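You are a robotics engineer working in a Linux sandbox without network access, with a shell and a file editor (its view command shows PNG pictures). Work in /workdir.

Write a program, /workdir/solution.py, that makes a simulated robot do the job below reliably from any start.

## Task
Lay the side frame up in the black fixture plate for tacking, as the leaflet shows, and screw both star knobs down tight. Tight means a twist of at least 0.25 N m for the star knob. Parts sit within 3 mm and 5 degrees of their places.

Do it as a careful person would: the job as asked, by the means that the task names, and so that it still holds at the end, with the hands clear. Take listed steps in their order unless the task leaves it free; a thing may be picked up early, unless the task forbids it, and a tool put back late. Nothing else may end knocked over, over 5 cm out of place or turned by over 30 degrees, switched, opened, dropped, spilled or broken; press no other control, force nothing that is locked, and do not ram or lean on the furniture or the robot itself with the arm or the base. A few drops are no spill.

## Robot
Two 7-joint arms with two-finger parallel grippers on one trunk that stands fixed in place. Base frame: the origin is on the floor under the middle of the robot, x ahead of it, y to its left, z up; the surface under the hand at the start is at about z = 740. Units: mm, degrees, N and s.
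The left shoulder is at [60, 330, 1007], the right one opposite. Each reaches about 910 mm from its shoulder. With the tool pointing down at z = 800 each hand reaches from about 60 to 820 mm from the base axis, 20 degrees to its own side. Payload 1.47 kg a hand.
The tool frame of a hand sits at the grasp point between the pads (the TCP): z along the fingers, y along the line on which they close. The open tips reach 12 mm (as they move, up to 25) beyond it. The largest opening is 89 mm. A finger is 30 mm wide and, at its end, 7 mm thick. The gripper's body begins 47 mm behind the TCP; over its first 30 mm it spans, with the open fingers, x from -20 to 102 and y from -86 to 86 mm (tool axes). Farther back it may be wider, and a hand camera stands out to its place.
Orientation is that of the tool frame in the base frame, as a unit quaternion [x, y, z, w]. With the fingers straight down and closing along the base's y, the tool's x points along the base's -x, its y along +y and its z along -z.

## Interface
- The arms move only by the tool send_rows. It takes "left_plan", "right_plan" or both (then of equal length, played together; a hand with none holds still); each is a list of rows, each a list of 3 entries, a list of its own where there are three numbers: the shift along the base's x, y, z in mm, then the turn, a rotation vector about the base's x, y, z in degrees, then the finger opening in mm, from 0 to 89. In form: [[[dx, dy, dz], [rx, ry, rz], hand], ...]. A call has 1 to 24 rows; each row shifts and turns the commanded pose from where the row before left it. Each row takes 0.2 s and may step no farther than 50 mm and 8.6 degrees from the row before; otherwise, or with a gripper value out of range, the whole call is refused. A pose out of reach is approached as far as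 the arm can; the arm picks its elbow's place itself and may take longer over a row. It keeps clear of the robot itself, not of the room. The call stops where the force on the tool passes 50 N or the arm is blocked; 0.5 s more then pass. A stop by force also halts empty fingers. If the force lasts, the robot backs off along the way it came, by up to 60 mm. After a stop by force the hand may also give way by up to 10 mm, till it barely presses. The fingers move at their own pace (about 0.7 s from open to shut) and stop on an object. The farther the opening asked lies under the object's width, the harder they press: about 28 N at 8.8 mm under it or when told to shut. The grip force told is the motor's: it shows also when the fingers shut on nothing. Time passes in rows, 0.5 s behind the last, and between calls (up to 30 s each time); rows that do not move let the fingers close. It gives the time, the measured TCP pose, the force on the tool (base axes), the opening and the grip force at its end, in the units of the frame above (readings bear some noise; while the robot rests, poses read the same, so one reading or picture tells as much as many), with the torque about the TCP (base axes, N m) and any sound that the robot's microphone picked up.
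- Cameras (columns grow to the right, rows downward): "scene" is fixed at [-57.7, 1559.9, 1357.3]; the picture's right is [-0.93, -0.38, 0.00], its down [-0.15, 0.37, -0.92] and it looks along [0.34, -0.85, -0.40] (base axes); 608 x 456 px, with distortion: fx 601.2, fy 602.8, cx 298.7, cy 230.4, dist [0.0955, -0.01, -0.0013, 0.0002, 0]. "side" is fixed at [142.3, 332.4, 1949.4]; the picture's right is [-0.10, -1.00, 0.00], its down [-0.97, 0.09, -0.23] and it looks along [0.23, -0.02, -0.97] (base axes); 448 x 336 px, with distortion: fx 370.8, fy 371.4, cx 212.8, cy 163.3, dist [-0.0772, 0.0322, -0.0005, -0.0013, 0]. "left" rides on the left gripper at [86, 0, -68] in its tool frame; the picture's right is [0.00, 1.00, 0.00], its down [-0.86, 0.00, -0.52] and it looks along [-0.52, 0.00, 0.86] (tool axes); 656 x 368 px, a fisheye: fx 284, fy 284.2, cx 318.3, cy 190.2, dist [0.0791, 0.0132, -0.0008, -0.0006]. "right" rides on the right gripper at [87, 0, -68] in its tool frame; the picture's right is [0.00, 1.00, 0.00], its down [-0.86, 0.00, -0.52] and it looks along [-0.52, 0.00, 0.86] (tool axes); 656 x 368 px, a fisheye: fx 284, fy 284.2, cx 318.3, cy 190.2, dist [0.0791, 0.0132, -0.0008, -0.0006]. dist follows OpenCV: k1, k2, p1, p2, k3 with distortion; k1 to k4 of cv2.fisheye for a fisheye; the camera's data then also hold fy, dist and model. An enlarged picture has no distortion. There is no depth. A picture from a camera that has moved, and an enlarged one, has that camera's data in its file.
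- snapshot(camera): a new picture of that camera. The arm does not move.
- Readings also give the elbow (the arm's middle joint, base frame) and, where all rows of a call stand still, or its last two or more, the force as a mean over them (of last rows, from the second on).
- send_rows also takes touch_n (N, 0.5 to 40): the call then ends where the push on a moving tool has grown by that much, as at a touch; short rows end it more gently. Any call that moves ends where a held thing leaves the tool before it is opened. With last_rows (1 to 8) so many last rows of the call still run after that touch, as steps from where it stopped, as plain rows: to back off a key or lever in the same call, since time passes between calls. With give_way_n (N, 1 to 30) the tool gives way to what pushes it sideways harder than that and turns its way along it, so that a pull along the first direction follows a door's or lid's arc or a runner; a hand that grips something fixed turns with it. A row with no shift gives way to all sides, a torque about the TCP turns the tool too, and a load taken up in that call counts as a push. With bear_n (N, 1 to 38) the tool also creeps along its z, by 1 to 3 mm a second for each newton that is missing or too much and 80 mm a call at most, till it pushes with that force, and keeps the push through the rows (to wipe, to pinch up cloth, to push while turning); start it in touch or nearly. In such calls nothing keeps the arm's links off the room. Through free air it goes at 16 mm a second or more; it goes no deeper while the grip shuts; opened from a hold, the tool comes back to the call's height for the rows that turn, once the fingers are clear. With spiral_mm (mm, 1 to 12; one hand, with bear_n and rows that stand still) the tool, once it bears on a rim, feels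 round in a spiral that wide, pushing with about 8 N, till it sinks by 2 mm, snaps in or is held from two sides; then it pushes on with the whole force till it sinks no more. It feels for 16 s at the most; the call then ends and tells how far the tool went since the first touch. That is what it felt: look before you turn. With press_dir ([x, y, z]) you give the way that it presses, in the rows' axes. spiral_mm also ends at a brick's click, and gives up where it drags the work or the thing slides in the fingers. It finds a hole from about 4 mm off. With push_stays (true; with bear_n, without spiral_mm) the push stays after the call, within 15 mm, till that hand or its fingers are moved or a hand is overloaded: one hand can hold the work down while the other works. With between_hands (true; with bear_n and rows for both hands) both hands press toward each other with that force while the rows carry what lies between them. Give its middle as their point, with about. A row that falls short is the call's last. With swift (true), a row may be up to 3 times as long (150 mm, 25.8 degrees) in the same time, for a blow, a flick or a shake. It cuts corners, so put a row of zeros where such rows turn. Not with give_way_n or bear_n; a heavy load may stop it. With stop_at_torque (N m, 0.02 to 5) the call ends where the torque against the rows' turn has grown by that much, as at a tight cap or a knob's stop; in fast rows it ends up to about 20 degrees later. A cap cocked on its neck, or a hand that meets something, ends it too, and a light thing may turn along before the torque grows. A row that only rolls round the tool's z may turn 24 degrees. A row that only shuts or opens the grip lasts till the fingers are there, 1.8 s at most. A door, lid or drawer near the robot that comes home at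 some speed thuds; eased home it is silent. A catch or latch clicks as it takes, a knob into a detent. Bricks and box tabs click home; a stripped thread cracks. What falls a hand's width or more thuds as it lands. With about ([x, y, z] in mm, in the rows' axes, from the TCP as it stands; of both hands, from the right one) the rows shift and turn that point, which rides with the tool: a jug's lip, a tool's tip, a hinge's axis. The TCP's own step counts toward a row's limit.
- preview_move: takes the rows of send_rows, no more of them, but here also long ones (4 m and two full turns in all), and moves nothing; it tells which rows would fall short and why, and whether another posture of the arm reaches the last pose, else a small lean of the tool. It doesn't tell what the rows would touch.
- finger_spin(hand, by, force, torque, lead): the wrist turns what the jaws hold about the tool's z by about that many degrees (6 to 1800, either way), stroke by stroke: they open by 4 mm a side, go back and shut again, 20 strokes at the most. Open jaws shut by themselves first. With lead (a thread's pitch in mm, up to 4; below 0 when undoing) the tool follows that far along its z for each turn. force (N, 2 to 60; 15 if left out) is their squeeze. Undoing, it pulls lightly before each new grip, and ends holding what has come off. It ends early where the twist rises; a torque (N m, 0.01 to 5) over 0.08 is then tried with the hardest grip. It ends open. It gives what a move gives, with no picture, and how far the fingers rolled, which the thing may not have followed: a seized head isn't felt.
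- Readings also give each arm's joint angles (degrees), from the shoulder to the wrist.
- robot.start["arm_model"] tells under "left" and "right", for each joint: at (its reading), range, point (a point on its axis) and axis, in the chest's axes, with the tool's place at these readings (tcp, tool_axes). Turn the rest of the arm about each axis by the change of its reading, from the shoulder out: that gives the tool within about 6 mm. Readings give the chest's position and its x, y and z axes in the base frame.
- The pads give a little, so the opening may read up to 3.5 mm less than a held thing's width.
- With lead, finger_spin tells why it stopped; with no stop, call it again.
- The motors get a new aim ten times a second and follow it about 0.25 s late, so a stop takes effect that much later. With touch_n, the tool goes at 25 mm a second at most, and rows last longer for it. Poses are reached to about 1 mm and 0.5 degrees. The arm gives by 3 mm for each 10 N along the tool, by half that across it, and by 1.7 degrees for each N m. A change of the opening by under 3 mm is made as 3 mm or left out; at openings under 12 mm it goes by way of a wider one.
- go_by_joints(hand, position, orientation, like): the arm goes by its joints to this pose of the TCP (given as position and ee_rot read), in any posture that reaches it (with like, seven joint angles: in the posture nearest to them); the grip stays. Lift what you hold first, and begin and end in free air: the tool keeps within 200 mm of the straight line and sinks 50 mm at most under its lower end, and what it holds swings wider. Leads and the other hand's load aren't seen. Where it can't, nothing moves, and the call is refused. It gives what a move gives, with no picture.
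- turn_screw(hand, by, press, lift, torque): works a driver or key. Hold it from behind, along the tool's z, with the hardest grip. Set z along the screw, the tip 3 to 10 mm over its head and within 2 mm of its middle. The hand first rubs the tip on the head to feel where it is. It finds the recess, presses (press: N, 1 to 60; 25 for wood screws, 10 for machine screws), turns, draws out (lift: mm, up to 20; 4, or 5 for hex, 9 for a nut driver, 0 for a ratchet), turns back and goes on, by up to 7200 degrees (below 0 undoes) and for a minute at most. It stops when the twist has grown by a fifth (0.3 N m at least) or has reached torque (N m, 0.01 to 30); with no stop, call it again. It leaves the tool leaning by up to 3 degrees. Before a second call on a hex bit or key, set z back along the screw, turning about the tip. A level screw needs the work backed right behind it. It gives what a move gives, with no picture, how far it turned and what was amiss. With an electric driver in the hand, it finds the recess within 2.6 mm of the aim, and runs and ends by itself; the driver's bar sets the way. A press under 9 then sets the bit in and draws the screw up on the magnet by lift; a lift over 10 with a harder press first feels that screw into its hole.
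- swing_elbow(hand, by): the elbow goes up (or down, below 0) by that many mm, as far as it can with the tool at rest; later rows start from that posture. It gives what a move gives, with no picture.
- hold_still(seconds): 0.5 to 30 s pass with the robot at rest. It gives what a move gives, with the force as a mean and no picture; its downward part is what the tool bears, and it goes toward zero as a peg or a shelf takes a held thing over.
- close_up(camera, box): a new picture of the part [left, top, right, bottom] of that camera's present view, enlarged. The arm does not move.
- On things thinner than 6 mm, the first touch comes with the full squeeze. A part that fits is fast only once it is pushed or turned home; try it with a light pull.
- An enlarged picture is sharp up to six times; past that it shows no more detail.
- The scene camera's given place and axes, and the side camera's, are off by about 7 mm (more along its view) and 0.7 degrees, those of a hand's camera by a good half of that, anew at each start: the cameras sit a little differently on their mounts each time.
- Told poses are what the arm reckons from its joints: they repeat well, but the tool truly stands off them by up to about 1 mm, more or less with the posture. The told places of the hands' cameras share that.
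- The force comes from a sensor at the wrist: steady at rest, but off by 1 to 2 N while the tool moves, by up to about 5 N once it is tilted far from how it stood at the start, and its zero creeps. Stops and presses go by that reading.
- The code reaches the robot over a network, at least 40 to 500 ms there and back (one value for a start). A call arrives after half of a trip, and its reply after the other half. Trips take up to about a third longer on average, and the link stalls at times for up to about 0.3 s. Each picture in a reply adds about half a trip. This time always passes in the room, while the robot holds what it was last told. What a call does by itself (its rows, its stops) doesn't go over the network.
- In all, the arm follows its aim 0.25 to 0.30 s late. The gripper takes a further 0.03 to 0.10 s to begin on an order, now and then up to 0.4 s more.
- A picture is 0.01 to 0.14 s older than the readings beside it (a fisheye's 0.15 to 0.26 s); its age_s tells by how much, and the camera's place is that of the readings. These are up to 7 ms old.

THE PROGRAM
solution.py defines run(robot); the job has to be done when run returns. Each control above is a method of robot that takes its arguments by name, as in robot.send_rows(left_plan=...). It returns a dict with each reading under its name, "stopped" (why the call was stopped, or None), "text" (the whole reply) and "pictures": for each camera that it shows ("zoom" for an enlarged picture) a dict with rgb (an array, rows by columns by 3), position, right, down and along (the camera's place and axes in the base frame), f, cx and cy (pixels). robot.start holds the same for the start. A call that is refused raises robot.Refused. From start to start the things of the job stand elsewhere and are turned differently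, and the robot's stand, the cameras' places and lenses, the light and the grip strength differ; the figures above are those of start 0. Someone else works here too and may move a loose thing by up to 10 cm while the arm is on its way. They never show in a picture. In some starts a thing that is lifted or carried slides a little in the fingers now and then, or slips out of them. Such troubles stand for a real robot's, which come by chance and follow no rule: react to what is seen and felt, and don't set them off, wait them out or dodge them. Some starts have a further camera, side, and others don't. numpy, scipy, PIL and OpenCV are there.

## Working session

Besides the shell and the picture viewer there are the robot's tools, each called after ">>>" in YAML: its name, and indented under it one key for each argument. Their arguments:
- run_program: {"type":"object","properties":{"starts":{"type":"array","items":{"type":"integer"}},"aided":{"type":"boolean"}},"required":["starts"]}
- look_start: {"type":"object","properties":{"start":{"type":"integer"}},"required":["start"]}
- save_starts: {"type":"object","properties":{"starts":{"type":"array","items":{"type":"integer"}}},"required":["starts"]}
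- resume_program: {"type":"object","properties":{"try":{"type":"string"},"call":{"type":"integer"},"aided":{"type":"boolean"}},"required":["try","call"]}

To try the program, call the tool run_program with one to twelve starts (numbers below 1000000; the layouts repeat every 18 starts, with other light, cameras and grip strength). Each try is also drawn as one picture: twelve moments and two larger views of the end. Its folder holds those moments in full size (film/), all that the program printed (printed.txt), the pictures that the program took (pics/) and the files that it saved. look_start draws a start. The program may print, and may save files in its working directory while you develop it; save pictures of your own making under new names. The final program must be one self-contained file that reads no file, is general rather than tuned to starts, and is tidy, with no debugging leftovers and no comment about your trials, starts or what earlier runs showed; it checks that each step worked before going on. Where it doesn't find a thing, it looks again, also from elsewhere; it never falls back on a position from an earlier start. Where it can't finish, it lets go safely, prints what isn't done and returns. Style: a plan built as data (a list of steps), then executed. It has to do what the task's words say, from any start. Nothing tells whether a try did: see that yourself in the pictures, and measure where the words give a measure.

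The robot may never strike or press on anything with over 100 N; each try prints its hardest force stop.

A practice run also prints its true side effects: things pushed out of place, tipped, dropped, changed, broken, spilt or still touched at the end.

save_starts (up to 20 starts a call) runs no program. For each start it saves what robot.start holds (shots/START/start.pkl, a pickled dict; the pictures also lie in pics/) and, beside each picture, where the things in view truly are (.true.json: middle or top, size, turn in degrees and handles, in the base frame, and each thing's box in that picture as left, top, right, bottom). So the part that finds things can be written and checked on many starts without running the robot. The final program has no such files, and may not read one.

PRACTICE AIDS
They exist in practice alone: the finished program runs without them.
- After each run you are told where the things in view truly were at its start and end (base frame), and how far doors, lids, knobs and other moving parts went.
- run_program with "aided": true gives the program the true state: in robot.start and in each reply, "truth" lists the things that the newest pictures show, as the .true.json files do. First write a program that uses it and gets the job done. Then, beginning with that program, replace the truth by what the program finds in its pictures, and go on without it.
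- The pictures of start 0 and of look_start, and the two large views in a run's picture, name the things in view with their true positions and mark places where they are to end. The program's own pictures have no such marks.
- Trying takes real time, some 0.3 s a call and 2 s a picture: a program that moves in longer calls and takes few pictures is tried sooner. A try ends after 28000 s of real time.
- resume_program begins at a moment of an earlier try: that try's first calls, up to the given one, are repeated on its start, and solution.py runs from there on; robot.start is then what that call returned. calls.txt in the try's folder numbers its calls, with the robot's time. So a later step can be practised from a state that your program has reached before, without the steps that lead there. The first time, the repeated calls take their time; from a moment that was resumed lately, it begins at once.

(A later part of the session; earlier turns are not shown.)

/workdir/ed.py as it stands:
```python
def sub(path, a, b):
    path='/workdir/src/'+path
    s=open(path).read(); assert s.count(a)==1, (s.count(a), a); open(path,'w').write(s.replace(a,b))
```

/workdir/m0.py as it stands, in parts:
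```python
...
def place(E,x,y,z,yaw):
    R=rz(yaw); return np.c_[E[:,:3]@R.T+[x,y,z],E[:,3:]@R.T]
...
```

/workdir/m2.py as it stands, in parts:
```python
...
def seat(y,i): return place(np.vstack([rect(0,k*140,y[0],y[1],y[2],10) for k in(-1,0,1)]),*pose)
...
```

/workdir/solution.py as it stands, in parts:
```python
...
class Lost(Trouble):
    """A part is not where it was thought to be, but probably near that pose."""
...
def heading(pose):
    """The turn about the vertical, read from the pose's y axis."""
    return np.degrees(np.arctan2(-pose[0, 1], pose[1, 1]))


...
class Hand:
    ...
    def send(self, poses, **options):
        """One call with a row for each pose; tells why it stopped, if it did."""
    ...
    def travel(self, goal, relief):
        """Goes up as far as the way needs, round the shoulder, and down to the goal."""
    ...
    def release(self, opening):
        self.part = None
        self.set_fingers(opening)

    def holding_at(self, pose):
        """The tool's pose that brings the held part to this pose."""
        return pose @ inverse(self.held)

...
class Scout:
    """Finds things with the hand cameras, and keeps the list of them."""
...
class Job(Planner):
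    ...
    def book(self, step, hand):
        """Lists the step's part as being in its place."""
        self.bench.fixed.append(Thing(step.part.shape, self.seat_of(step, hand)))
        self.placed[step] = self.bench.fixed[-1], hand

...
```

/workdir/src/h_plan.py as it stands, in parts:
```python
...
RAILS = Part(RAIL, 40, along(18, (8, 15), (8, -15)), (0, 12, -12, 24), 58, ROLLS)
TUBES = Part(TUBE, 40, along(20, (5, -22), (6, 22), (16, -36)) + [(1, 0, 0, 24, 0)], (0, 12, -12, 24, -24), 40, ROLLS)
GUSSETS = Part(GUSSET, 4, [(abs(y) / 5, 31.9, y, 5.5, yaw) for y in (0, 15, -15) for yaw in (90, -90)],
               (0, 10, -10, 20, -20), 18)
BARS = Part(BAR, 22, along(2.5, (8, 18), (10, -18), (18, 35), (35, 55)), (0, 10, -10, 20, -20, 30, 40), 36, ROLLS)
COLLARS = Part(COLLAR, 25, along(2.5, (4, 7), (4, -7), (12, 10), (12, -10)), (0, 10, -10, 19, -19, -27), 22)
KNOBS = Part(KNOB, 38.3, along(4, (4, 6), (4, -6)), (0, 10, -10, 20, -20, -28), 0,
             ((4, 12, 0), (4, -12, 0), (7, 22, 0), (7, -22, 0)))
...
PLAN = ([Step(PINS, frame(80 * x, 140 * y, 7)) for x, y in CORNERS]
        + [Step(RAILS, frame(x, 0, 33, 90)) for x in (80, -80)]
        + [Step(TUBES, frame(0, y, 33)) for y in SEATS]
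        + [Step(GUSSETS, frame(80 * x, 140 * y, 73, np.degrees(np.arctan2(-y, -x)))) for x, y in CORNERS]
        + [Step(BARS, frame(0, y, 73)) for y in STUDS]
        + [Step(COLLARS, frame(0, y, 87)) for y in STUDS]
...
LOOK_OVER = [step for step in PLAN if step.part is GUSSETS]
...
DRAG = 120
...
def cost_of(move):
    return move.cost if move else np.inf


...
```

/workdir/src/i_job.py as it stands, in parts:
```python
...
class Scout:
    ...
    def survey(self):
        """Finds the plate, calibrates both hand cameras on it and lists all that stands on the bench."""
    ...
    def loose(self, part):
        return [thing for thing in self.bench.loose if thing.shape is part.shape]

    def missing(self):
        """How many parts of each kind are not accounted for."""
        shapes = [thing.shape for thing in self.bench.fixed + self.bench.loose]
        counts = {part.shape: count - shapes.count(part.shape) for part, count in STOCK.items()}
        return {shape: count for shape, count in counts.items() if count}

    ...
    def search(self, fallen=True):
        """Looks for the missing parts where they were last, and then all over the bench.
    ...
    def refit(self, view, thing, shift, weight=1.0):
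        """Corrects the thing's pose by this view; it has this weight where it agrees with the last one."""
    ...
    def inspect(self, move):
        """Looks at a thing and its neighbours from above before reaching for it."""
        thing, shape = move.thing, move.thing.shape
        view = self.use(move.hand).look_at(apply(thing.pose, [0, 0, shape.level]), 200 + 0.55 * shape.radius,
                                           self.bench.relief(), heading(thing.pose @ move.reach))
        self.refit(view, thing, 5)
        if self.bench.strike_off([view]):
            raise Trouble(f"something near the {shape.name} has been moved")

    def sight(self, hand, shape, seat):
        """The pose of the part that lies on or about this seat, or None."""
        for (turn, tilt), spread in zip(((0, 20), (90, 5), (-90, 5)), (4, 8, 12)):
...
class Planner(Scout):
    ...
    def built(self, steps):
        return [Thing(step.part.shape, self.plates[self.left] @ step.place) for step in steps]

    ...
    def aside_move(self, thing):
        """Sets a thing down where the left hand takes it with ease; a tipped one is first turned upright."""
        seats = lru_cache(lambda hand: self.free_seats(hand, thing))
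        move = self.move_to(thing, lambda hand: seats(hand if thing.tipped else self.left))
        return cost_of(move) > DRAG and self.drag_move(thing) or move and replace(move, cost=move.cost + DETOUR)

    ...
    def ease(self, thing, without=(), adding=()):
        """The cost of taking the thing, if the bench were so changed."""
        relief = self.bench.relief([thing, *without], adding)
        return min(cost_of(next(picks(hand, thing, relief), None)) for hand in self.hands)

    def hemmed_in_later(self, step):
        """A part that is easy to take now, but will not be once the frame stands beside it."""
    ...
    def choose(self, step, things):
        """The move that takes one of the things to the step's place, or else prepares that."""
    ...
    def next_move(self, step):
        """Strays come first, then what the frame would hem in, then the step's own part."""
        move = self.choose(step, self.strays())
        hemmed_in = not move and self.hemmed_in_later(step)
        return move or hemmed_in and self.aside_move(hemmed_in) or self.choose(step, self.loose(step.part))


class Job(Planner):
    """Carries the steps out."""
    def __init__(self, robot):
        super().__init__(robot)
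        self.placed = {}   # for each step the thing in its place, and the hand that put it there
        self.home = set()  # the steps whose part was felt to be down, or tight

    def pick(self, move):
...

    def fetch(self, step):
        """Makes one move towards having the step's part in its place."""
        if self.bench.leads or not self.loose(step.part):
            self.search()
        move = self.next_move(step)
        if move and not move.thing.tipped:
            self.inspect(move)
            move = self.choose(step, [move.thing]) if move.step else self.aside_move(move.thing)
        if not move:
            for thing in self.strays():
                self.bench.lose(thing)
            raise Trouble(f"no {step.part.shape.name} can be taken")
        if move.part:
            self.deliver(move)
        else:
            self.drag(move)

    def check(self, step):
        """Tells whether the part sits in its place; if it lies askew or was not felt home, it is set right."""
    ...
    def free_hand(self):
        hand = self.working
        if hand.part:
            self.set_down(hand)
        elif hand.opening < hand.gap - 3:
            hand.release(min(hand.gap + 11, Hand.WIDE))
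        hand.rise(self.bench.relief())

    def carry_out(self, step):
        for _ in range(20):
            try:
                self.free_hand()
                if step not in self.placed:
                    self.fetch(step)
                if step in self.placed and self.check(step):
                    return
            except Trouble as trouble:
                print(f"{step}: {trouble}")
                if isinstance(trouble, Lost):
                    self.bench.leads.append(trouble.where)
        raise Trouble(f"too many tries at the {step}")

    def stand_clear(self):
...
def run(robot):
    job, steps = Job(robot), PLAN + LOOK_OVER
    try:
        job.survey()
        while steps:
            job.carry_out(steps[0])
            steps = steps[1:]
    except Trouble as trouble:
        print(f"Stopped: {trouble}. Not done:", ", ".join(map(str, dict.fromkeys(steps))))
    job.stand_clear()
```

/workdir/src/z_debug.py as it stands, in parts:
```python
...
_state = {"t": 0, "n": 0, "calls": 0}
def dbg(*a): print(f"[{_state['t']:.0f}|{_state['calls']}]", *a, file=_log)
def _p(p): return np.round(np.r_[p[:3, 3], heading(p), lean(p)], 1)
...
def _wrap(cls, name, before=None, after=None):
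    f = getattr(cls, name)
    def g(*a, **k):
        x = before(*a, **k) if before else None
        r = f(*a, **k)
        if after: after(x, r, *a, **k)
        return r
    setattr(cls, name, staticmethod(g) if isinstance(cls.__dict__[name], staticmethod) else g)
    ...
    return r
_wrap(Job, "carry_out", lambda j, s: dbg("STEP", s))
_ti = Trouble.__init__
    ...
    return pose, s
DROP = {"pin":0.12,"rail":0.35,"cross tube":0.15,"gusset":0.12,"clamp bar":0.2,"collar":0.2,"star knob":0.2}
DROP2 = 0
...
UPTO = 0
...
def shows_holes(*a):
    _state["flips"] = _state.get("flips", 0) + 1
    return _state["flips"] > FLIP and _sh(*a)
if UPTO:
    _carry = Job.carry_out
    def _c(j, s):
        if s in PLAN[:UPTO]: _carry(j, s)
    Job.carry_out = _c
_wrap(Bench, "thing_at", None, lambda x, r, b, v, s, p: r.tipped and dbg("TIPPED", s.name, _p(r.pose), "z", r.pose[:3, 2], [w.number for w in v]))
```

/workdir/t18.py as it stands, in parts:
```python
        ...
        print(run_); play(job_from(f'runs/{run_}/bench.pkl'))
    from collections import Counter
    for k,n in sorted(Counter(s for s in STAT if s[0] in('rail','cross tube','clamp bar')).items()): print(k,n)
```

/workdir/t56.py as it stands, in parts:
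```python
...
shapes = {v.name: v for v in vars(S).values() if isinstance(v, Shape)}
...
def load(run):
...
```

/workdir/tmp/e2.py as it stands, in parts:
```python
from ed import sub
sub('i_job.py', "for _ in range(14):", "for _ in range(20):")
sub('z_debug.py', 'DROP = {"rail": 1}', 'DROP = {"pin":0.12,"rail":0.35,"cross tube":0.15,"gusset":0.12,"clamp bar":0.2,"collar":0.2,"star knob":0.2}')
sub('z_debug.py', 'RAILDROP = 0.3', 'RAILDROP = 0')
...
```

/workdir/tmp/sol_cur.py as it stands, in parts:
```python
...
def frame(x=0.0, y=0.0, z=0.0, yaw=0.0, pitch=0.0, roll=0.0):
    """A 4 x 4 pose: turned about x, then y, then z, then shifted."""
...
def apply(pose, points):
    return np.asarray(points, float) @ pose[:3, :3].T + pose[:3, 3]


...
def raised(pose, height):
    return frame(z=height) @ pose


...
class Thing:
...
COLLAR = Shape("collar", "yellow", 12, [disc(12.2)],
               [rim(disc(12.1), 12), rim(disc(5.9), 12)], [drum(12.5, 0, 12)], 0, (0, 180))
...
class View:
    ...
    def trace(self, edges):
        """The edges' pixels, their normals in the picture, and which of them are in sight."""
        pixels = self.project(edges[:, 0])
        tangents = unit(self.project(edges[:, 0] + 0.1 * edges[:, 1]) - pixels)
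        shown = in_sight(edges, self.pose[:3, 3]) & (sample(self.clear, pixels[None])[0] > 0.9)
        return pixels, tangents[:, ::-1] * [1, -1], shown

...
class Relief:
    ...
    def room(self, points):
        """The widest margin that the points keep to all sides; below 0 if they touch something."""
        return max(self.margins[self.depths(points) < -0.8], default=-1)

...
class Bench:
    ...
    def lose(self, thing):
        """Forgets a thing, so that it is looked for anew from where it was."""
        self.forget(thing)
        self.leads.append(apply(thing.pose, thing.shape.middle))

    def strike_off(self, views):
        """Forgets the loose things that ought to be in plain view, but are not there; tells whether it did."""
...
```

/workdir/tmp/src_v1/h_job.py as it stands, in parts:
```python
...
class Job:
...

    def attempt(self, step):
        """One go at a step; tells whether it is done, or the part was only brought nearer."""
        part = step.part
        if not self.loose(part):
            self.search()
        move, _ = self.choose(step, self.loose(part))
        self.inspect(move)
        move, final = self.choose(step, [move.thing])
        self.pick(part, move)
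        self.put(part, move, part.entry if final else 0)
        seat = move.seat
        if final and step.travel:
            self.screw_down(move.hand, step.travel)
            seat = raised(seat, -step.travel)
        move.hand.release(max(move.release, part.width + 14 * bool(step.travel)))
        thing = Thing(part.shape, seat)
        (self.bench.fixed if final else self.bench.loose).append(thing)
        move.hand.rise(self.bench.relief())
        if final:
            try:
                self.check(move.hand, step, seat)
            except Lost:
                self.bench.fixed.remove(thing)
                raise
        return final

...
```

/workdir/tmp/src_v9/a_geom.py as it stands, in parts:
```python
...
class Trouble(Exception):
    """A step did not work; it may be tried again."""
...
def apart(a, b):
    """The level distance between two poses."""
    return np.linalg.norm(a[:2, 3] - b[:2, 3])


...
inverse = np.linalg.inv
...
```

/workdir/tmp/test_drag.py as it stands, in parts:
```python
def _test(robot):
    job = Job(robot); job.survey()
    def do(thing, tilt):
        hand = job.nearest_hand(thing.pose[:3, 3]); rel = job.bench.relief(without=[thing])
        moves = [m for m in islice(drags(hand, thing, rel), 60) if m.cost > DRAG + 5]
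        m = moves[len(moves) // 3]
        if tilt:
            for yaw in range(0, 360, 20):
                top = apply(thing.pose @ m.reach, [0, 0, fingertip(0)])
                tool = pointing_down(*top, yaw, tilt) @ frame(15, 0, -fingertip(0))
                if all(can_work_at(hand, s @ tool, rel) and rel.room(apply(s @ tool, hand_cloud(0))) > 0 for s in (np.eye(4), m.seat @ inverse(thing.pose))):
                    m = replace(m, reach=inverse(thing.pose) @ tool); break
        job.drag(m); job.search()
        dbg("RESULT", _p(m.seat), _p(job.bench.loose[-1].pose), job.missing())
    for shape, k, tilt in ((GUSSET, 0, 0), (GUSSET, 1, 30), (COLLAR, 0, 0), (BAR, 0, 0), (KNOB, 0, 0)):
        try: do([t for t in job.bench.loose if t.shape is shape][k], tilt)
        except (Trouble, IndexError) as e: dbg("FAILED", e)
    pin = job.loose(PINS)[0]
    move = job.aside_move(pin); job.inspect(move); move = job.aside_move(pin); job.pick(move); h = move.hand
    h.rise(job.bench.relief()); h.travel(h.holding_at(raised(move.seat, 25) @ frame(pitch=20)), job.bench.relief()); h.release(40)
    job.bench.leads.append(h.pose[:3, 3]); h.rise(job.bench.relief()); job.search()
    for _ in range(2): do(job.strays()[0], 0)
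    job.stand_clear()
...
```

View /workdir/tmp/a.png

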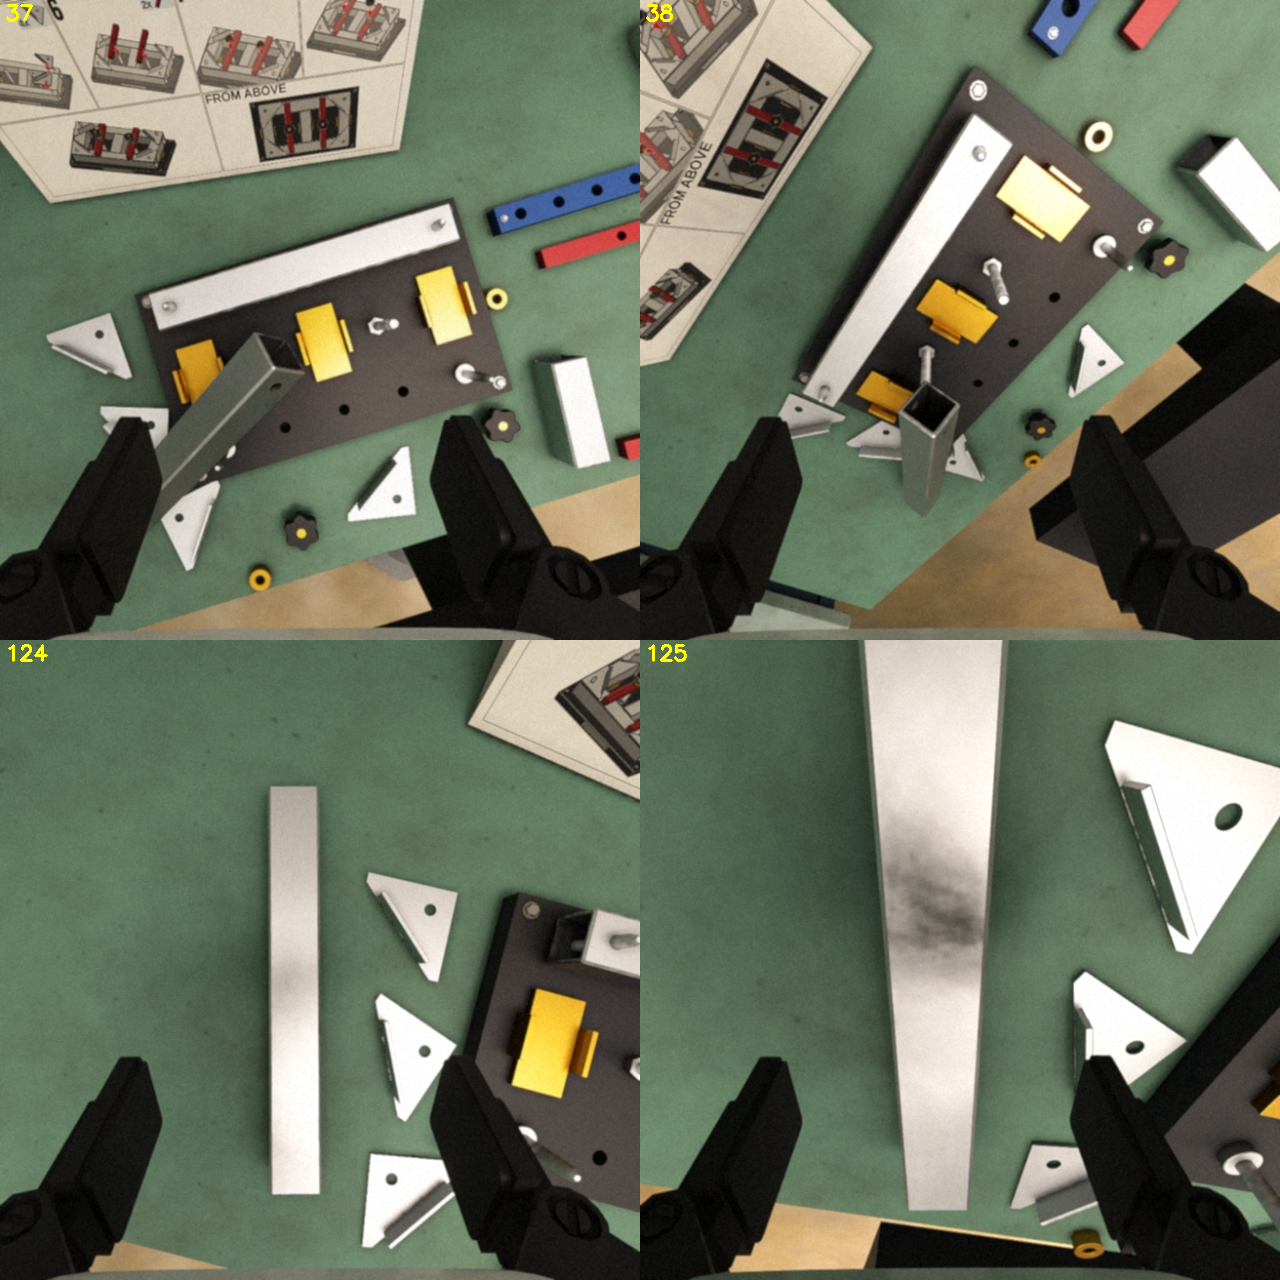

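```bash
cd /workdir && ls runs | wc -l; cat runs/0{2,3,4}*/printed.txt | grep -o 'the [a-z ]* slipped out' | sort | uniq -c; for r in runs/0{2,3,4}*; do if [ -f $r/trace.txt ]; then python3 - $r <<'EOF'
import sys,re
L=open(sys.argv[1]+'/trace.txt').read().split('\n')
mv=None
for i,l in enumerate(L):
    m=re.search(r'MOVE (.*?) (left|right) (\w+) \S+ pick \[(.*?)\] \d+ put \[(.*?)\]',l)
    if m: mv=m; t0=int(l[1:].split('|')[0])
    if 'TROUBLE' in l and 'slipped out' in l and mv:
        n=[x for x in L[i+1:i+3] if '    . ' in x]
        if not n: continue
        p=[float(x) for x in re.search(r'\. \w \[(.*?)\]',n[0]).group(1).split()]
        a=[float(x) for x in mv.group(4).split()]; b=[float(x) for x in mv.group(5).split()]
        d=lambda u,v:((u[0]-v[0])**2+(u[1]-v[1])**2)**.5
        print(sys.argv[1][5:],mv.group(1),mv.group(3),'from pick %.0f to put %.0f z %.0f'%(d(p,a),d(p,b),p[2]))
EOF
fi; done; grep -n 'passed\|50 N\|over 50' runs/045_start149/trace.txt | cut -c1-260 | head
```

```text
158
      2 the clamp bar slipped out
      3 the collar slipped out
     10 the cross tube slipped out
     16 the gusset slipped out
      6 the pin slipped out
     12 the rail slipped out
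      4 the star knob slipped out
020_start42 gusset direct from pick 1 to put 372 z 817
020_start42 gusset direct from pick 134 to put 63 z 864
022_start42 pin direct from pick 116 to put 285 z 861
022_start57 cross tube direct from pick 1 to put 447 z 820
025_start39 cross tube direct from pick 408 to put 87 z 903
028_start102 gusset direct from pick 1 to put 130 z 858
028_start102 gusset direct from pick 87 to put 320 z 832
028_start108 gusset direct from pick 64 to put 80 z 879
028_start111 cross tube direct from pick 139 to put 128 z 826
028_start111 gusset direct from pick 1 to put 277 z 787
029_start112 pin direct from pick 1 to put 381 z 860
029_start112 gusset direct from pick 1 to put 466 z 784
029_start112 collar direct from pick 1 to put 141 z 807
029_start113 gusset direct from pick 1 to put 384 z 859
029_start115 cross tube direct from pick 135 to put 179 z 812
029_start115 collar direct from pick 232 to put 159 z 804
031_start124 gusset direct from pick 0 to put 168 z 851
031_start125 pin direct from pick 215 to put 402 z 885
031_start125 rail direct from pick 190 to put 208 z 888
031_start125 gusset ASIDE from pick 163 to put 2 z 786
031_start125 cross tube direct from pick 1 to put 161 z 824
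031_start127 cross tube direct from pick 140 to put 345 z 827
041_start232 rail ASIDE from pick 3 to put 354 z 897
041_start232 rail ASIDE from pick 1 to put 357 z 901
041_start232 rail ASIDE from pick 0 to put 440 z 904
041_start232 rail ASIDE from pick 1 to put 375 z 898
041_start232 rail ASIDE from pick 1 to put 352 z 907
041_start232 rail ASIDE from pick 1 to put 441 z 904
041_start232 rail ASIDE from pick 0 to put 346 z 903
041_start232 rail ASIDE from pick 0 to put 376 z 899
041_start232 rail ASIDE from pick 0 to put 353 z 909
041_start232 rail ASIDE from pick 1 to put 349 z 902
041_start232 rail ASIDE from pick 1 to put 383 z 898
042_start131 pin direct from pick 0 to put 281 z 860
045_start147 pin direct from pick 624 to put 0 z 872
045_start147 pin direct from pick 525 to put 76 z 927
045_start148 collar direct from pick 258 to put 265 z 848
045_start151 clamp bar direct from pick 1 to put 227 z 782
918:[1887|701]     . l [474.5 147.  871.8  90.2   0.8] J [  2   4  22 129  -3  47 -64] F [0.1, -1.0, -3.5] M [0.18, 0.02, 0.0] gap 40.1 stopped in row 4 (left hand): the force on the tool passed its limit at 50 N (the readings
```

```bash
cd /workdir && sed -n '1,200p' src/b_parts.py
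```

```text
# ---------------------------------------------------------------- parts

def oblong(length, width, x=0.0, y=0.0):
    return np.array([[-1, -1], [1, -1], [1, 1], [-1, 1]]) * [length / 2, width / 2] + [x, y]


def disc(radius, x=0.0, y=0.0, count=24):
    """A polygon whose sides touch the circle."""
    angle = np.arange(count) * 2 * np.pi / count
    return radius / np.cos(np.pi / count) * np.c_[np.cos(angle), np.sin(angle)] + [x, y]


def prism(outline, bottom, top):
    return np.array([[x, y, z] for z in (bottom, top) for x, y in outline])


def drum(radius, bottom, top, x=0.0, y=0.0):
    return prism(disc(0.985 * radius, x, y, 12), bottom, top)


def square_tube(length):
    """A 40 mm tube along x, with rounded corners."""
    section = np.array([[20, 17.6], [17.6, 20]])
    section = np.vstack([section @ frame(yaw=yaw)[:2, :2].T for yaw in range(0, 360, 90)])
    return apply(frame(z=20, pitch=90), prism(section, -length / 2, length / 2))


def edge(a, b, front, back, spacing):
    """Points from a to b, each with its stretch of the edge and two directions.

    A point shows where the camera lies towards just one of these directions.
    """
    count = int(np.clip(np.linalg.norm(b - a) / spacing, 1, 24))
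    return [[a + (b - a) * (k + 0.5) / count, (b - a) / count, front, back] for k in range(count)]


def rim(outline, z, side=0, pose=np.eye(4)):
    """The edges of a level outline.

    They show from above (side 0), or only where the wall under them faces the
    camera (1) or is turned away from it (-1).
    """
    corners, rows = np.c_[outline, np.full(len(outline), z)], []
    for a, b in zip(corners, np.roll(corners, -1, axis=0)):
        rows += edge(a, b, side * np.cross(b - a, UP) if side else UP, np.zeros(3), 3)
    return moved(pose, np.array(rows))


def contours(solid):
    """The edges of a prism; they show where they are a part of its silhouette."""
    low, high = np.split(solid, 2)
    axis, rows = unit(high[0] - low[0]), []
    walls = unit(np.cross(np.roll(low, -1, axis=0) - low, axis))
    for k, wall in enumerate(walls):
        rows += edge(low[k - 1], low[k], walls[k - 1], -axis, 7) + edge(high[k - 1], high[k], walls[k - 1], axis, 7)
        rows += edge(low[k], high[k], walls[k - 1], wall, 7)
    return np.array(rows)


def moved(pose, edges):
    edges = edges @ pose[:3, :3].T
    edges[:, 0] += pose[:3, 3]
    return edges


def in_sight(edges, eyes):
    """Which of the edges show from this eye, or from each of several."""
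    front, back = (eyes @ edges[:, k].T > np.sum(edges[:, k] * edges[:, 0], axis=1) for k in (2, 3))
    return front ^ back


@dataclass(eq=False)
class Shape:
    """How a thing looks and what room it takes; its origin lies on what it stands on."""
    name: str
    colour: str
    level: float             # height of the faces that show this colour from above
    faces: list              # their outlines; one that lies inside another is a hole
    edges: list
    solids: list
    period: float = 180.0    # the turn after which it looks the same; 0 if it is round
    rolls: tuple = (0,)      # the same for turns about its x axis
    tints: tuple = ()        # the colours of the solids, where these are other ones
    holes: tuple = ()        # further edges, by which alone its top can be told from its sides

    def __post_init__(self):
        self.outline, self.edges = np.vstack(self.edges), np.vstack([*self.edges, *self.holes])
        self.ends = self.edges[abs(unit(self.edges[:, 1])[:, 0]) < 0.5] if self.period == 180 else self.edges
        parts = [self.edges] + [contours(solid) for solid in self.solids]
        self.lines = np.vstack(parts)
        self.owners = np.repeat(np.arange(len(parts)) - 1, [len(part) for part in parts])
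        self.points = self.lines[self.owners >= 0, 0]
        self.corners = np.vstack(self.solids)
        self.middle = (self.corners.min(axis=0) + self.corners.max(axis=0)) / 2
        self.radius = np.linalg.norm(self.corners[:, :2], axis=1).max()
        self.tints = self.tints or (self.colour,) * len(self.solids)
        self.walls = [np.unique(ConvexHull(solid).equations.round(4), axis=0) for solid in self.solids]

    def rolled(self, pose, rolls):
        """The most upright of the poses that these turns about its own length give."""
        middle = frame(*self.middle)
        return max((pose @ middle @ frame(roll=roll) @ inverse(middle) for roll in rolls), key=lambda new: new[2, 2])

    def drawing(self, eyes):
        """The edges and the silhouette as seen from the eyes: for each line its eye, its number and its ray."""
        eye, number = np.nonzero(in_sight(self.lines, eyes))
        points, owners = self.lines[number, 0], self.owners[number]
        rays, outer = unit(eyes[eye] - points), np.full(len(eye), True)
        for solid, walls in enumerate(self.walls):
            others = outer & (owners >= 0) & (owners != solid)
            slopes = rays[others] @ walls[:, :3].T + 1e-9
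            reach = -(points[others] @ walls[:, :3].T + walls[:, 3]) / slopes
            entry, leaving = np.where(slopes < 0, reach, -np.inf), np.where(slopes > 0, reach, np.inf)
            outer[others] = entry.max(axis=1) > leaving.min(axis=1)
        return eye[outer], number[outer], rays[outer]


@dataclass(eq=False)
class Thing:
    shape: Shape
    pose: np.ndarray
    tipped: bool = False     # it does not stand flat on the bench or the plate
    set_aside: bool = False

    @property
    def solids(self):
        return [apply(self.pose, solid) for solid in self.shape.solids]


SEATS = (140, 0, -140)
STUDS = (62, -62)
CORNERS = ((1, 1), (1, -1), (-1, 1), (-1, -1))
PLATE = Shape(
    "fixture plate", "yellow", 33, [oblong(80, 44, 0, y) for y in SEATS],
    [rim(oblong(230, 380), 25, -1)] + [rim(oblong(80, 41, 0, y), 33) for y in SEATS]
    + [rim(disc(6.25, x, y, 12), 25) for x in (80, -80) for y in range(-140, 141, 70)],
    [prism(oblong(230, 380), 0, 25)] + [prism(oblong(80, 41, 0, y), 25, 33) for y in SEATS]
    + [prism(oblong(36, 54, 0, y), 25, 45) for y in SEATS]
    + [drum(7, 25, 32, 102 * x, 177 * y) for x, y in CORNERS]
    + [drum(radius, 25, top, 0, y) for y in STUDS for radius, top in ((10, 34), (5, 109))],
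    tints=("dark",) + ("yellow",) * 6 + ("metal",) * 8)
RACK = Shape("pin rack", "blue", 20, [oblong(190, 30)], [rim(oblong(190, 30), 20)],
             [prism(oblong(190, 30), 0, 23)])
SHEET = frame(pitch=-61)
LEAFLET = Shape("leaflet", "metal", 8, [oblong(10, 420, 5)], [rim(oblong(297, 420, 148.5), 0, pose=SHEET)],
                [prism(oblong(214 - z / 2.1, 430, 108 + z / 4.2), 0, z + 10) for z in range(0, 270, 10)],
                tints=("any",) * 27)
COLUMN = Shape("arm's column", "metal", 0, [], [rim(disc(52), 0)], [drum(52, 0, 360)])

PIN = Shape("pin", "metal", 26, [disc(11)], [rim(disc(10.75), 25), rim(disc(2.05, count=12), 84)],
            [drum(6, 0, 18), drum(11, 18, 26), drum(5, 26, 84)], 0)
RAIL = Shape("rail", "metal", 40, [oblong(318, 36)], [rim(oblong(317.6, 36.4), 40)],
             [square_tube(320)], rolls=(0, 90, 180, 270), holes=(rim(disc(5.1, 140), 40), rim(disc(5.1, -140), 40)))
TUBE = Shape("cross tube", "metal", 40, [oblong(117, 36)], [rim(oblong(116.5, 36.4), 40)],
             [square_tube(119)], rolls=(0, 90, 180, 270))
BLANK = np.array([[-28.6, 0], [28.3, -57], [34, -51.3], [34, 51.3], [28.3, 57]])
GUSSET = Shape("gusset", "metal", 3, [BLANK, disc(5.4)],
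               [rim(BLANK, 3.8), rim(disc(5.15), 3.8), rim(oblong(3.3, 69.5, 31.85), 22.9)],
               [prism(BLANK, 0, 3), prism(oblong(4, 70, 31.9), 0, 22)], 360)
BAR = Shape("clamp bar", "red", 14, [oblong(190, 22), disc(5.5)],
            [rim(oblong(190, 22), 14), rim(disc(5.5), 14)], [prism(oblong(190, 22), 0, 14)], rolls=(0, 180))
COLLAR = Shape("collar", "yellow", 12, [disc(12.2)],
               [rim(disc(12.1), 12), rim(disc(5.9), 12)], [drum(12.5, 0, 12)], 0, (0, 180))
STAR = disc(1, count=48) * (18.75 + 2.1 * np.cos(np.arange(48) * np.pi / 4))[:, None]
KNOB = Shape("star knob", "yellow", 24, [disc(5)], [rim(disc(5.1), 25), rim(STAR, 23.4, -1), rim(STAR, 13.2, 1)],
             [drum(11, 0, 11), prism(STAR[::2], 11, 23.5), drum(6, 23.5, 24)], 60, tints=("dark", "dark", "yellow"))
```

```bash
cd /workdir && cat > t58.py <<'EOF'
import sys
from multiprocessing import Pool
from t56 import *
def resting(shape, rng):
    r = rng.random()
    if shape is COLLAR: rot = frame(yaw=rng.uniform(0,360)) @ frame(roll=0 if r < .6 else 90); kind = 'flat' if r < .6 else 'edge'
    else:
        kind = 'up' if r < .25 else 'over' if r < .6 else 'side'
        rot = frame(yaw=rng.uniform(0,360)) @ frame(roll={'up':0,'over':180,'side':50}[kind])
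    return kind, raised(rot, -apply(rot, shape.corners)[:,2].min())
def case(a):
    shape, k = a; shape = shapes[shape]
    j = load('045_start146' if k % 2 else '045_start148'); rng = np.random.default_rng(k)
    n = 15
    j.bench.loose = []; j.bench.fixed += j.built(PLAN[:n]); bars = j.bench.fixed[-2:]
    relief = j.bench.relief(without=bars)
    for _ in range(4000):
        kind, rot = resting(shape, rng)
        xy = rng.uniform(-55,55), rng.uniform(25,115)*rng.choice([-1,1])
        pose = j.plates[j.left] @ frame(*xy, 25) @ rot
        if relief.room(apply(pose, shape.points) + [0,0,2]) >= 0: break
    t = Thing(shape, pose, tipped=kind not in ('flat','up')); j.bench.loose.append(t)
    out = [j.ease(t), j.ease(t, bars)]
    return shape.name, kind, np.round(xy), np.round(out)
if __name__ == '__main__':
    with Pool(2) as p: res = p.map(case, [(s,k) for s in ('collar','star knob') for k in range(24)], 1)
    for r in res: print(*r)
EOF
time python3 t58.py
```

```text
collar edge [25. 74.] [inf 37.]
collar flat [-40.  61.] [inf 59.]
collar edge [-49.  50.] [inf inf]
collar flat [ 33. -77.] [inf 40.]
collar flat [-36. 103.] [inf inf]
collar edge [-29. -64.] [inf inf]
collar edge [-19.  86.] [inf inf]
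collar edge [ 30. -45.] [inf inf]
collar flat [-20.  96.] [inf 45.]
collar edge [11. 95.] [inf inf]
collar edge [36. 38.] [inf inf]
collar edge [ 1. 85.] [inf inf]
collar flat [-34.  41.] [inf inf]
collar edge [ 34. -49.] [inf inf]
collar edge [  22. -102.] [inf inf]
collar edge [38. 75.] [inf inf]
collar flat [-45. -56.] [inf 60.]
collar flat [ 12. -91.] [inf inf]
collar edge [26. 86.] [inf 37.]
collar edge [ 16. -74.] [inf 77.]
collar flat [-42. -72.] [inf 27.]
collar edge [-31. -42.] [inf inf]
collar flat [-45. -84.] [inf inf]
collar edge [-31.  89.] [inf inf]
star knob side [25. 74.] [inf inf]
star knob up [ 28. -50.] [inf inf]
star knob side [-49.  50.] [inf inf]
star knob up [ 33. -77.] [inf inf]
star knob side [-30.  72.] [inf inf]
star knob over [-33. -54.] [inf inf]
star knob side [-19.  86.] [inf inf]
star knob side [ 38. -83.] [inf inf]
star knob side [45. 39.] [inf inf]
star knob side [-20.  88.] [inf inf]
star knob up [38. 63.] [44. 44.]
star knob side [ 1. 85.] [inf inf]
star knob side [-40.  94.] [inf inf]
star knob side [-28. -95.] [inf inf]
star knob side [  22. -102.] [inf inf]
star knob side [38. 75.] [inf 22.]
star knob side [ 22. -39.] [inf inf]
star knob over [ 12. -91.] [inf inf]
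star knob side [26. 86.] [inf inf]
star knob up [  2. -86.] [inf inf]
star knob over [ 21. -88.] [inf inf]
star knob side [-6. 84.] [inf inf]
star knob over [-35.  75.] [inf inf]
star knob side [-31.  89.] [inf inf]
real	0m52.880s
user	1m30.866s
sys	0m0.856s
```

```bash
cd /workdir && sed -i 's/out = \[j.ease(t), j.ease(t, bars)\]/F = j.bench.fixed; out = [j.ease(t, F[-n:]) for n in (2, 6, 9, 11)]/' t58.py && time python3 t58.py
```

```text
collar edge [25. 74.] [37. 37. 37. 37.]
collar flat [-40.  61.] [59. 16. 16.  5.]
collar edge [-49.  50.] [inf inf inf 34.]
collar flat [ 33. -77.] [40.  5.  5.  5.]
collar flat [-36. 103.] [inf inf inf 16.]
collar edge [-29. -64.] [inf inf inf 39.]
collar edge [-19.  86.] [inf inf 37. 37.]
collar edge [ 30. -45.] [inf inf inf 56.]
collar flat [-20.  96.] [45. 15. 15. 15.]
collar edge [11. 95.] [inf 50. 50. 50.]
collar edge [36. 38.] [inf inf inf 40.]
collar edge [ 1. 85.] [inf inf inf inf]
collar flat [-34.  41.] [inf inf inf 16.]
collar edge [ 34. -49.] [inf inf inf 58.]
collar edge [  22. -102.] [inf inf inf 41.]
collar edge [38. 75.] [inf 49. 49. 41.]
collar flat [-45. -56.] [60. 60. 34.  3.]
collar flat [ 12. -91.] [inf 21. 16. 12.]
collar edge [26. 86.] [37. 37. 37. 32.]
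collar edge [ 16. -74.] [77. 77. 77. 53.]
collar flat [-42. -72.] [27. 13. 13.  1.]
collar edge [-31. -42.] [inf inf inf 46.]
collar flat [-45. -84.] [inf 58. 29.  2.]
collar edge [-31.  89.] [inf 81. 37. 37.]
star knob side [25. 74.] [inf inf inf inf]
star knob up [ 28. -50.] [inf inf inf 57.]
star knob side [-49.  50.] [inf inf inf 17.]
star knob up [ 33. -77.] [inf 29. 21.  9.]
star knob side [-30.  72.] [inf inf inf inf]
star knob over [-33. -54.] [inf inf inf inf]
star knob side [-19.  86.] [inf inf inf 29.]
star knob side [ 38. -83.] [inf inf inf 37.]
star knob side [45. 39.] [inf inf 74. 34.]
star knob side [-20.  88.] [inf inf 26. 16.]
star knob up [38. 63.] [44. 44. 22.  2.]
star knob side [ 1. 85.] [inf inf inf 29.]
star knob side [-40.  94.] [inf inf 47. 42.]
star knob side [-28. -95.] [inf inf inf 31.]
star knob side [  22. -102.] [inf inf inf 30.]
star knob side [38. 75.] [22. 22. 21. 21.]
star knob side [ 22. -39.] [inf inf 30. 16.]
star knob over [ 12. -91.] [inf inf inf inf]
star knob side [26. 86.] [inf inf inf 46.]
star knob up [  2. -86.] [inf 16. 13. 13.]
star knob over [ 21. -88.] [inf inf inf inf]
star knob side [-6. 84.] [ inf  inf 102.  34.]
star knob over [-35.  75.] [inf inf inf inf]
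star knob side [-31.  89.] [inf inf 81. 81.]
real	1m45.796s
user	2m58.337s
sys	0m1.031s
```

```bash
cd /workdir && mkdir -p tmp/src_v10 && cp src/* tmp/src_v10/ && head -20 src/a_geom.py && cat > tmp/e3.py <<'EOF'
from ed import sub
sub('i_job.py', """        self.refit(view, thing, 5)
        if self.bench.strike_off([view]):
""", """        self.refit(view, thing, 5)
        if thing.set_aside and shape.holes and not shows_holes([view], shape, thing.pose):
            self.bench.lose(thing)
            raise Trouble(f"the {shape.name} lies on its side")
        if self.bench.strike_off([view]):
""")
sub('i_job.py', '''        """Strays come first, then what the frame would hem in, then the step's own part."""
        move = self.choose(step, self.strays())
        hemmed_in = not move and self.hemmed_in_later(step)
        return move or hemmed_in and self.aside_move(hemmed_in) or self.choose(step, self.loose(step.part))
''', '''        """What the frame would hem in comes first, then the step's own part."""
        hemmed_in = self.hemmed_in_later(step)
        return hemmed_in and self.aside_move(hemmed_in) or self.choose(step, self.loose(step.part))
''')
sub('i_job.py', '''        self.placed = {}   # for each step the thing in its place, and the hand that put it there
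        self.home = set()  # the steps whose part was felt to be down, or tight
''', '''        self.to_do = PLAN + LOOK_OVER
        self.placed = {}     # for each step the thing in its place, and the hand that put it there
        self.home = set()    # the steps whose part was felt to be down, or tight
        self.undone = set()  # the steps that have been taken back
''')
sub('i_job.py', '''    def fetch(self, step):
        """Makes one move towards having the step's part in its place."""
        if self.bench.leads or not self.loose(step.part):
            self.search()
        move = self.next_move(step)
''', '''    def take_back(self, kinds, near):
        """The move that takes one of the topmost parts off again, if that is of these kinds and not clamped."""
        knobs = [step.place for step in self.placed if step.part is KNOBS]
        steps = [step for step in PLAN if step in self.placed
                 and not any(step.part is RAILS or apart(step.place, knob) < 1 for knob in knobs)]
        steps = [step for step in steps if step.part is steps[-1].part and step.part in kinds]
        for step in sorted(steps, key=lambda step: apart(self.placed[step][0].pose, near)):
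            if step not in self.undone:
                thing, _ = self.placed.pop(step)
                self.undone.add(step)
                self.home.discard(step)
                self.to_do.insert(0, step)
                self.bench.lose(thing)
                self.bench.loose.append(replace(thing, tipped=True))
                return self.aside_move(self.bench.loose[-1])
        return None

    def rescue(self, step):
        """A move towards getting back what has fallen; the frame is taken apart as far as that needs."""
        plate, searching = self.plates[self.left], self.bench.leads or not self.loose(step.part)
        if searching:
            self.search()
        strays = self.strays()
        if not strays:
            return searching and self.missing() and self.take_back((COLLARS, BARS), plate)
        move = self.choose(step, strays)
        is_sunk = np.all(abs(apply(inverse(plate) @ strays[0].pose, strays[0].shape.middle)) < [100, 160, 70])
        if cost_of(move) > 2 * DRAG and len(strays) == 1 and is_sunk:
            return self.take_back((COLLARS, BARS, GUSSETS, TUBES, RAILS), strays[0].pose) or move
        return move

    def fetch(self, step):
        """Makes one move towards having the step's part in its place."""
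        move = self.rescue(step) or self.next_move(step)
''')
sub('i_job.py', '''    def carry_out(self, step):
        for _ in range(20):
            try:
                self.free_hand()
                if step not in self.placed:
                    self.fetch(step)
                if step in self.placed and self.check(step):
                    return
            except Trouble as trouble:
                print(f"{step}: {trouble}")
                if isinstance(trouble, Lost):
                    self.bench.leads.append(trouble.where)
        raise Trouble(f"too many tries at the {step}")
''', '''    def attempt(self, step):
        try:
            self.free_hand()
            if step not in self.placed:
                self.fetch(step)
            if step in self.placed and self.check(step):
                self.to_do.remove(step)
        except Trouble as trouble:
            print(f"{step}: {trouble}")
            if isinstance(trouble, Lost):
                self.bench.leads.append(trouble.where)

    def carry_out(self):
        tries = Counter()
        while self.to_do:
            step = self.to_do[0]
            tries[step] += 1
            if tries[step] > 20:
                raise Trouble(f"too many tries at the {step}")
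            self.attempt(step)
''')
sub('i_job.py', '''    job, steps = Job(robot), PLAN + LOOK_OVER
    try:
        job.survey()
        while steps:
            job.carry_out(steps[0])
            steps = steps[1:]
    except Trouble as trouble:
        print(f"Stopped: {trouble}. Not done:", ", ".join(map(str, dict.fromkeys(steps))))
''', '''    job = Job(robot)
    try:
        job.survey()
        job.carry_out()
    except Trouble as trouble:
        print(f"Stopped: {trouble}. Not done:", ", ".join(map(str, dict.fromkeys(job.to_do))))
''')
EOF
PYTHONPATH=. python3 tmp/e3.py
```

```text
"""Lays the side frame up in the fixture plate and screws both star knobs down.

The hand cameras are calibrated on the plate and survey the bench. Then the steps
of PLAN are carried out: each part is looked at closely, gripped, felt home and
checked by eye, and each knob is turned till its twist reads tight. A part that
cannot be taken to its place directly is first set down elsewhere; one that has
been moved or has fallen is searched for. Units: mm, degrees, N.
"""
from contextlib import suppress
from dataclasses import dataclass, replace
from functools import cached_property, lru_cache
from itertools import islice, product, takewhile

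import cv2
import numpy as np
from scipy import ndimage
from scipy.optimize import least_squares
from scipy.spatial import ConvexHull
from scipy.spatial.transform import Rotation
```

```bash
cd /workdir && cat > tmp/e4.py <<'EOF'
from ed import sub
sub('a_geom.py', "from contextlib import suppress\n", "from collections import Counter\nfrom contextlib import suppress\n")
sub('a_geom.py', "been moved or has fallen is searched for. Units: mm, degrees, N.", "been moved or has fallen is searched for, and the frame is taken apart again as\nfar as is needed to get it back. Units: mm, degrees, N.")
sub('i_job.py', '''            if step not in self.undone:
                thing, _ = self.placed.pop(step)
                self.undone.add(step)
                self.home.discard(step)
                self.to_do.insert(0, step)
                self.bench.lose(thing)
                self.bench.loose.append(replace(thing, tipped=True))
                return self.aside_move(self.bench.loose[-1])
        return None
''', '''            thing, _ = self.placed[step]
            thing.tipped = True
            move = step not in self.undone and self.aside_move(thing)
            if move and move.part:
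                del self.placed[step]
                self.undone.add(step)
                self.home.discard(step)
                self.to_do.insert(0, step)
                self.bench.lose(thing)
                self.bench.loose.append(thing)
                return move
            thing.tipped = False
        return None
''')
EOF
PYTHONPATH=. python3 tmp/e4.py; ls runs | grep '^041'; tail -30 runs/041_start232/solution.py | cut -c1-220; grep -n 'STEP collar\|STEP star' runs/045_start1{46,48,50,51}/trace.txt; sed -n '530,540p' runs/045_start146/calls.txt | cut -c1-200
```

```text
041_start232
            legs = zip([h.pose] + poses, poses); poses = [p for a, b in legs for p in h.line(a, b)]
            n = int(_rng.integers(1, len(poses))); name = h.part.shape.name
            if n > 8: _drive2(h, poses[:n - 8]); poses = poses[n - 8:]; n = 8
            seq = poses[:n + 2]; w = h.part.width
            rows = [[(b[:3, 3] - a[:3, 3]).tolist(), turn_of(b @ inverse(a)).tolist(), float(h.opening if k < n - 2 else w + 8)] for k, (a, b) in enumerate(zip([h.pose] + seq, seq))]
            h.part = None; h.opening = w + 8
            h.note(h.robot.send_rows(**{h.side + "_plan": rows}))
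            dbg("INJECTED", name, _p(h.pose))
            raise Lost(f"the {name} was dropped for a test", h.pose)
    _drive2(h, poses)
Hand.drive = _dd
_wrap(Job, "carry_out", lambda j, s: _state.update(step=s))
_run = run
def run(robot):
    try: _run(_Spy(robot))
    except Exception:
        dbg(_tb.format_exc()); print("CRASH", _tb.format_exc()[-400:])
_wrap(Hand, "weigh", None, lambda x, r, h, tare: dbg("WEIGH", round((h.moment - tare) @ h.pose[:3, 1], 2)))
_wrap(Hand, "is_tight", None, lambda x, r, h, tare: dbg("TIGHT", r, round(h.moment[2] - tare[2], 2)))
_wrap(Hand, "is_caught", None, lambda x, r, h: dbg("CAUGHT", r))

_EXTRA={'chest position': [0.2, 0.0, 1006.9], 'chest axes': [[1.0, 0.0004, 0.0], [-0.0004, 1.0, 0.0], [0.0, 0.0, 1.0]], 'arm_model': {'left': {'at': [53.44, -21.84, -16.23, 116.9, -5.8, 84.27, -140.74], 'range': [[-175.0
_run3=run
def _bookpins(x,r,j,*a):
    for step in PLAN[:4]:
        if step not in j.placed: j.book(step,j.left); j.home.add(step)
_wrap(Scout,"take_stock",lambda j,v:_bookpins(0,0,j))
def run(robot):
    for k,v in _EXTRA.items(): robot.start.setdefault(k,v)
    _run3(robot)
runs/045_start146/trace.txt:679:[1231|535] STEP collar (0, 62)
runs/045_start146/trace.txt:1061:[1921|821] STEP collar (0, -62)
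runs/045_start148/trace.txt:644:[1068|509] STEP collar (0, 62)
runs/045_start148/trace.txt:746:[1226|589] STEP collar (0, -62)
runs/045_start148/trace.txt:775:[1274|612] STEP star knob (0, 62)
runs/045_start148/trace.txt:847:[1400|676] STEP star knob (0, -62)
runs/045_start150/trace.txt:621:[1097|490] STEP collar (0, 62)
runs/045_start150/trace.txt:650:[1148|513] STEP collar (0, -62)
runs/045_start150/trace.txt:680:[1204|537] STEP star knob (0, 62)
runs/045_start150/trace.txt:753:[1346|602] STEP star knob (0, -62)
runs/045_start151/trace.txt:621:[1143|488] STEP collar (0, 62)
runs/045_start151/trace.txt:682:[1263|537] STEP collar (0, -62)
runs/045_start151/trace.txt:711:[1312|560] STEP star knob (0, 62)
runs/045_start151/trace.txt:776:[1441|617] STEP star knob (0, -62)
530 1228.4 s go_by_joints
531 1229.4 s send_rows
532 1230.8 s send_rows
533 1231.1 s close_up
534 1242.6 s send_rows
535 1244.5 s go_by_joints
536 1245.4 s send_rows
537 1245.7 s close_up
538 1251.9 s send_rows
539 1252.2 s close_up
540 1253.5 s send_rows
```

```bash
cd /workdir && cat > tmp/e5.py <<'EOF'
from ed import sub
sub('z_debug.py', '_wrap(Job, "carry_out", lambda j, s: dbg("STEP", s))', '_wrap(Job, "attempt", lambda j, s: s is not _state.get("last") and (dbg("STEP", s), _state.update(last=s)))')
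sub('z_debug.py', '_wrap(Job, "carry_out", lambda j, s: _state.update(step=s))', '_wrap(Job, "attempt", lambda j, s: _state.update(step=s))')
sub('z_debug.py', '''    _carry = Job.carry_out
    def _c(j, s):
        if s in PLAN[:UPTO]: _carry(j, s)
    Job.carry_out = _c
''', '''    _wrap(Job, "carry_out", lambda j: setattr(j, "to_do", PLAN[:UPTO]))
''')
sub('z_debug.py', 'DROP = {"pin":0.12,"rail":0.35,"cross tube":0.15,"gusset":0.12,"clamp bar":0.2,"collar":0.2,"star knob":0.2}', 'DROP = {}')
open('src/z_debug.py','a').write('''
_wrap(Job, "take_back", None, lambda x, r, j, kinds, near: dbg("TAKE_BACK", len(kinds), r and j.to_do[0]))
CELL = {}
_put = Job.put
def _cell(j, h, seat):
    name = h.part.shape.name
    if name in CELL:
        x, y = CELL.pop(name); y *= np.sign((inverse(j.plates[h]) @ seat)[1, 3])
        spot = frame(*(j.plates[h] @ frame(x, y))[:2, 3], seat[2, 3] + 30, heading(seat))
        h.travel(h.holding_at(spot), j.bench.relief()); h.release(h.part.width + 12); h.send([h.pose] * 3)
        dbg("INJECTED into cell", name, _p(h.pose))
        raise Lost(f"the {name} was dropped into the frame for a test", h.pose)
    return _put(j, h, seat)
Job.put = _cell
''')
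EOF
PYTHONPATH=. python3 tmp/e5.py
cat > shim.py <<'EOF'
# shim.py RUN DONE CELL : debug build that resumes with the first DONE steps in place
import sys, pickle, base64, subprocess
run, done, cell = sys.argv[1], int(sys.argv[2]), sys.argv[3]
subprocess.run(['./build.sh'])
b = pickle.load(open(f'runs/{run}/bench.pkl', 'rb'))
b['start'] = {k: v for k, v in b['start'].items() if k in ('chest position', 'chest axes', 'arm_model')}
open('solution.py', 'a').write(f'''
import base64 as _b64
_B = _pk.loads(_b64.b64decode({base64.b64encode(pickle.dumps(b))!r}))
CELL = {cell}
_SH = {{v.name: v for v in list(globals().values()) if isinstance(v, Shape)}}
def _survey(j):
    j.bench.fixed = [Thing(_SH[n], p) for n, p in _B["fixed"]]; j.bench.outline = _B["outline"]
    j.plates = dict(zip(j.hands, _B["plates"]))
    for h, m in zip(j.hands, _B["mounts"]): h.mount = m
    j.working = j.left if j.right.pose[1, 3] < -600 else j.right
    for step in PLAN[:{done}]: j.book(step, j.left); j.home.add(step); j.to_do.remove(step)
    j.bench.leads = [p[:3, 3] for n, p in _B["loose"] if _SH[n] in j.missing()]
    j.search(fallen=False); dbg("RESUMED", j.missing())
Scout.survey = _survey
_run3 = run
def run(robot):
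    for k, v in _B["start"].items(): robot.start.setdefault(k, v)
    _run3(robot)
''')
EOF
python3 shim.py 045_start146 15 '{"collar": (-30, 36)}' && python3 -c "import ast;ast.parse(open('solution.py').read())"
```

```text
2171 /workdir/solution.py
```

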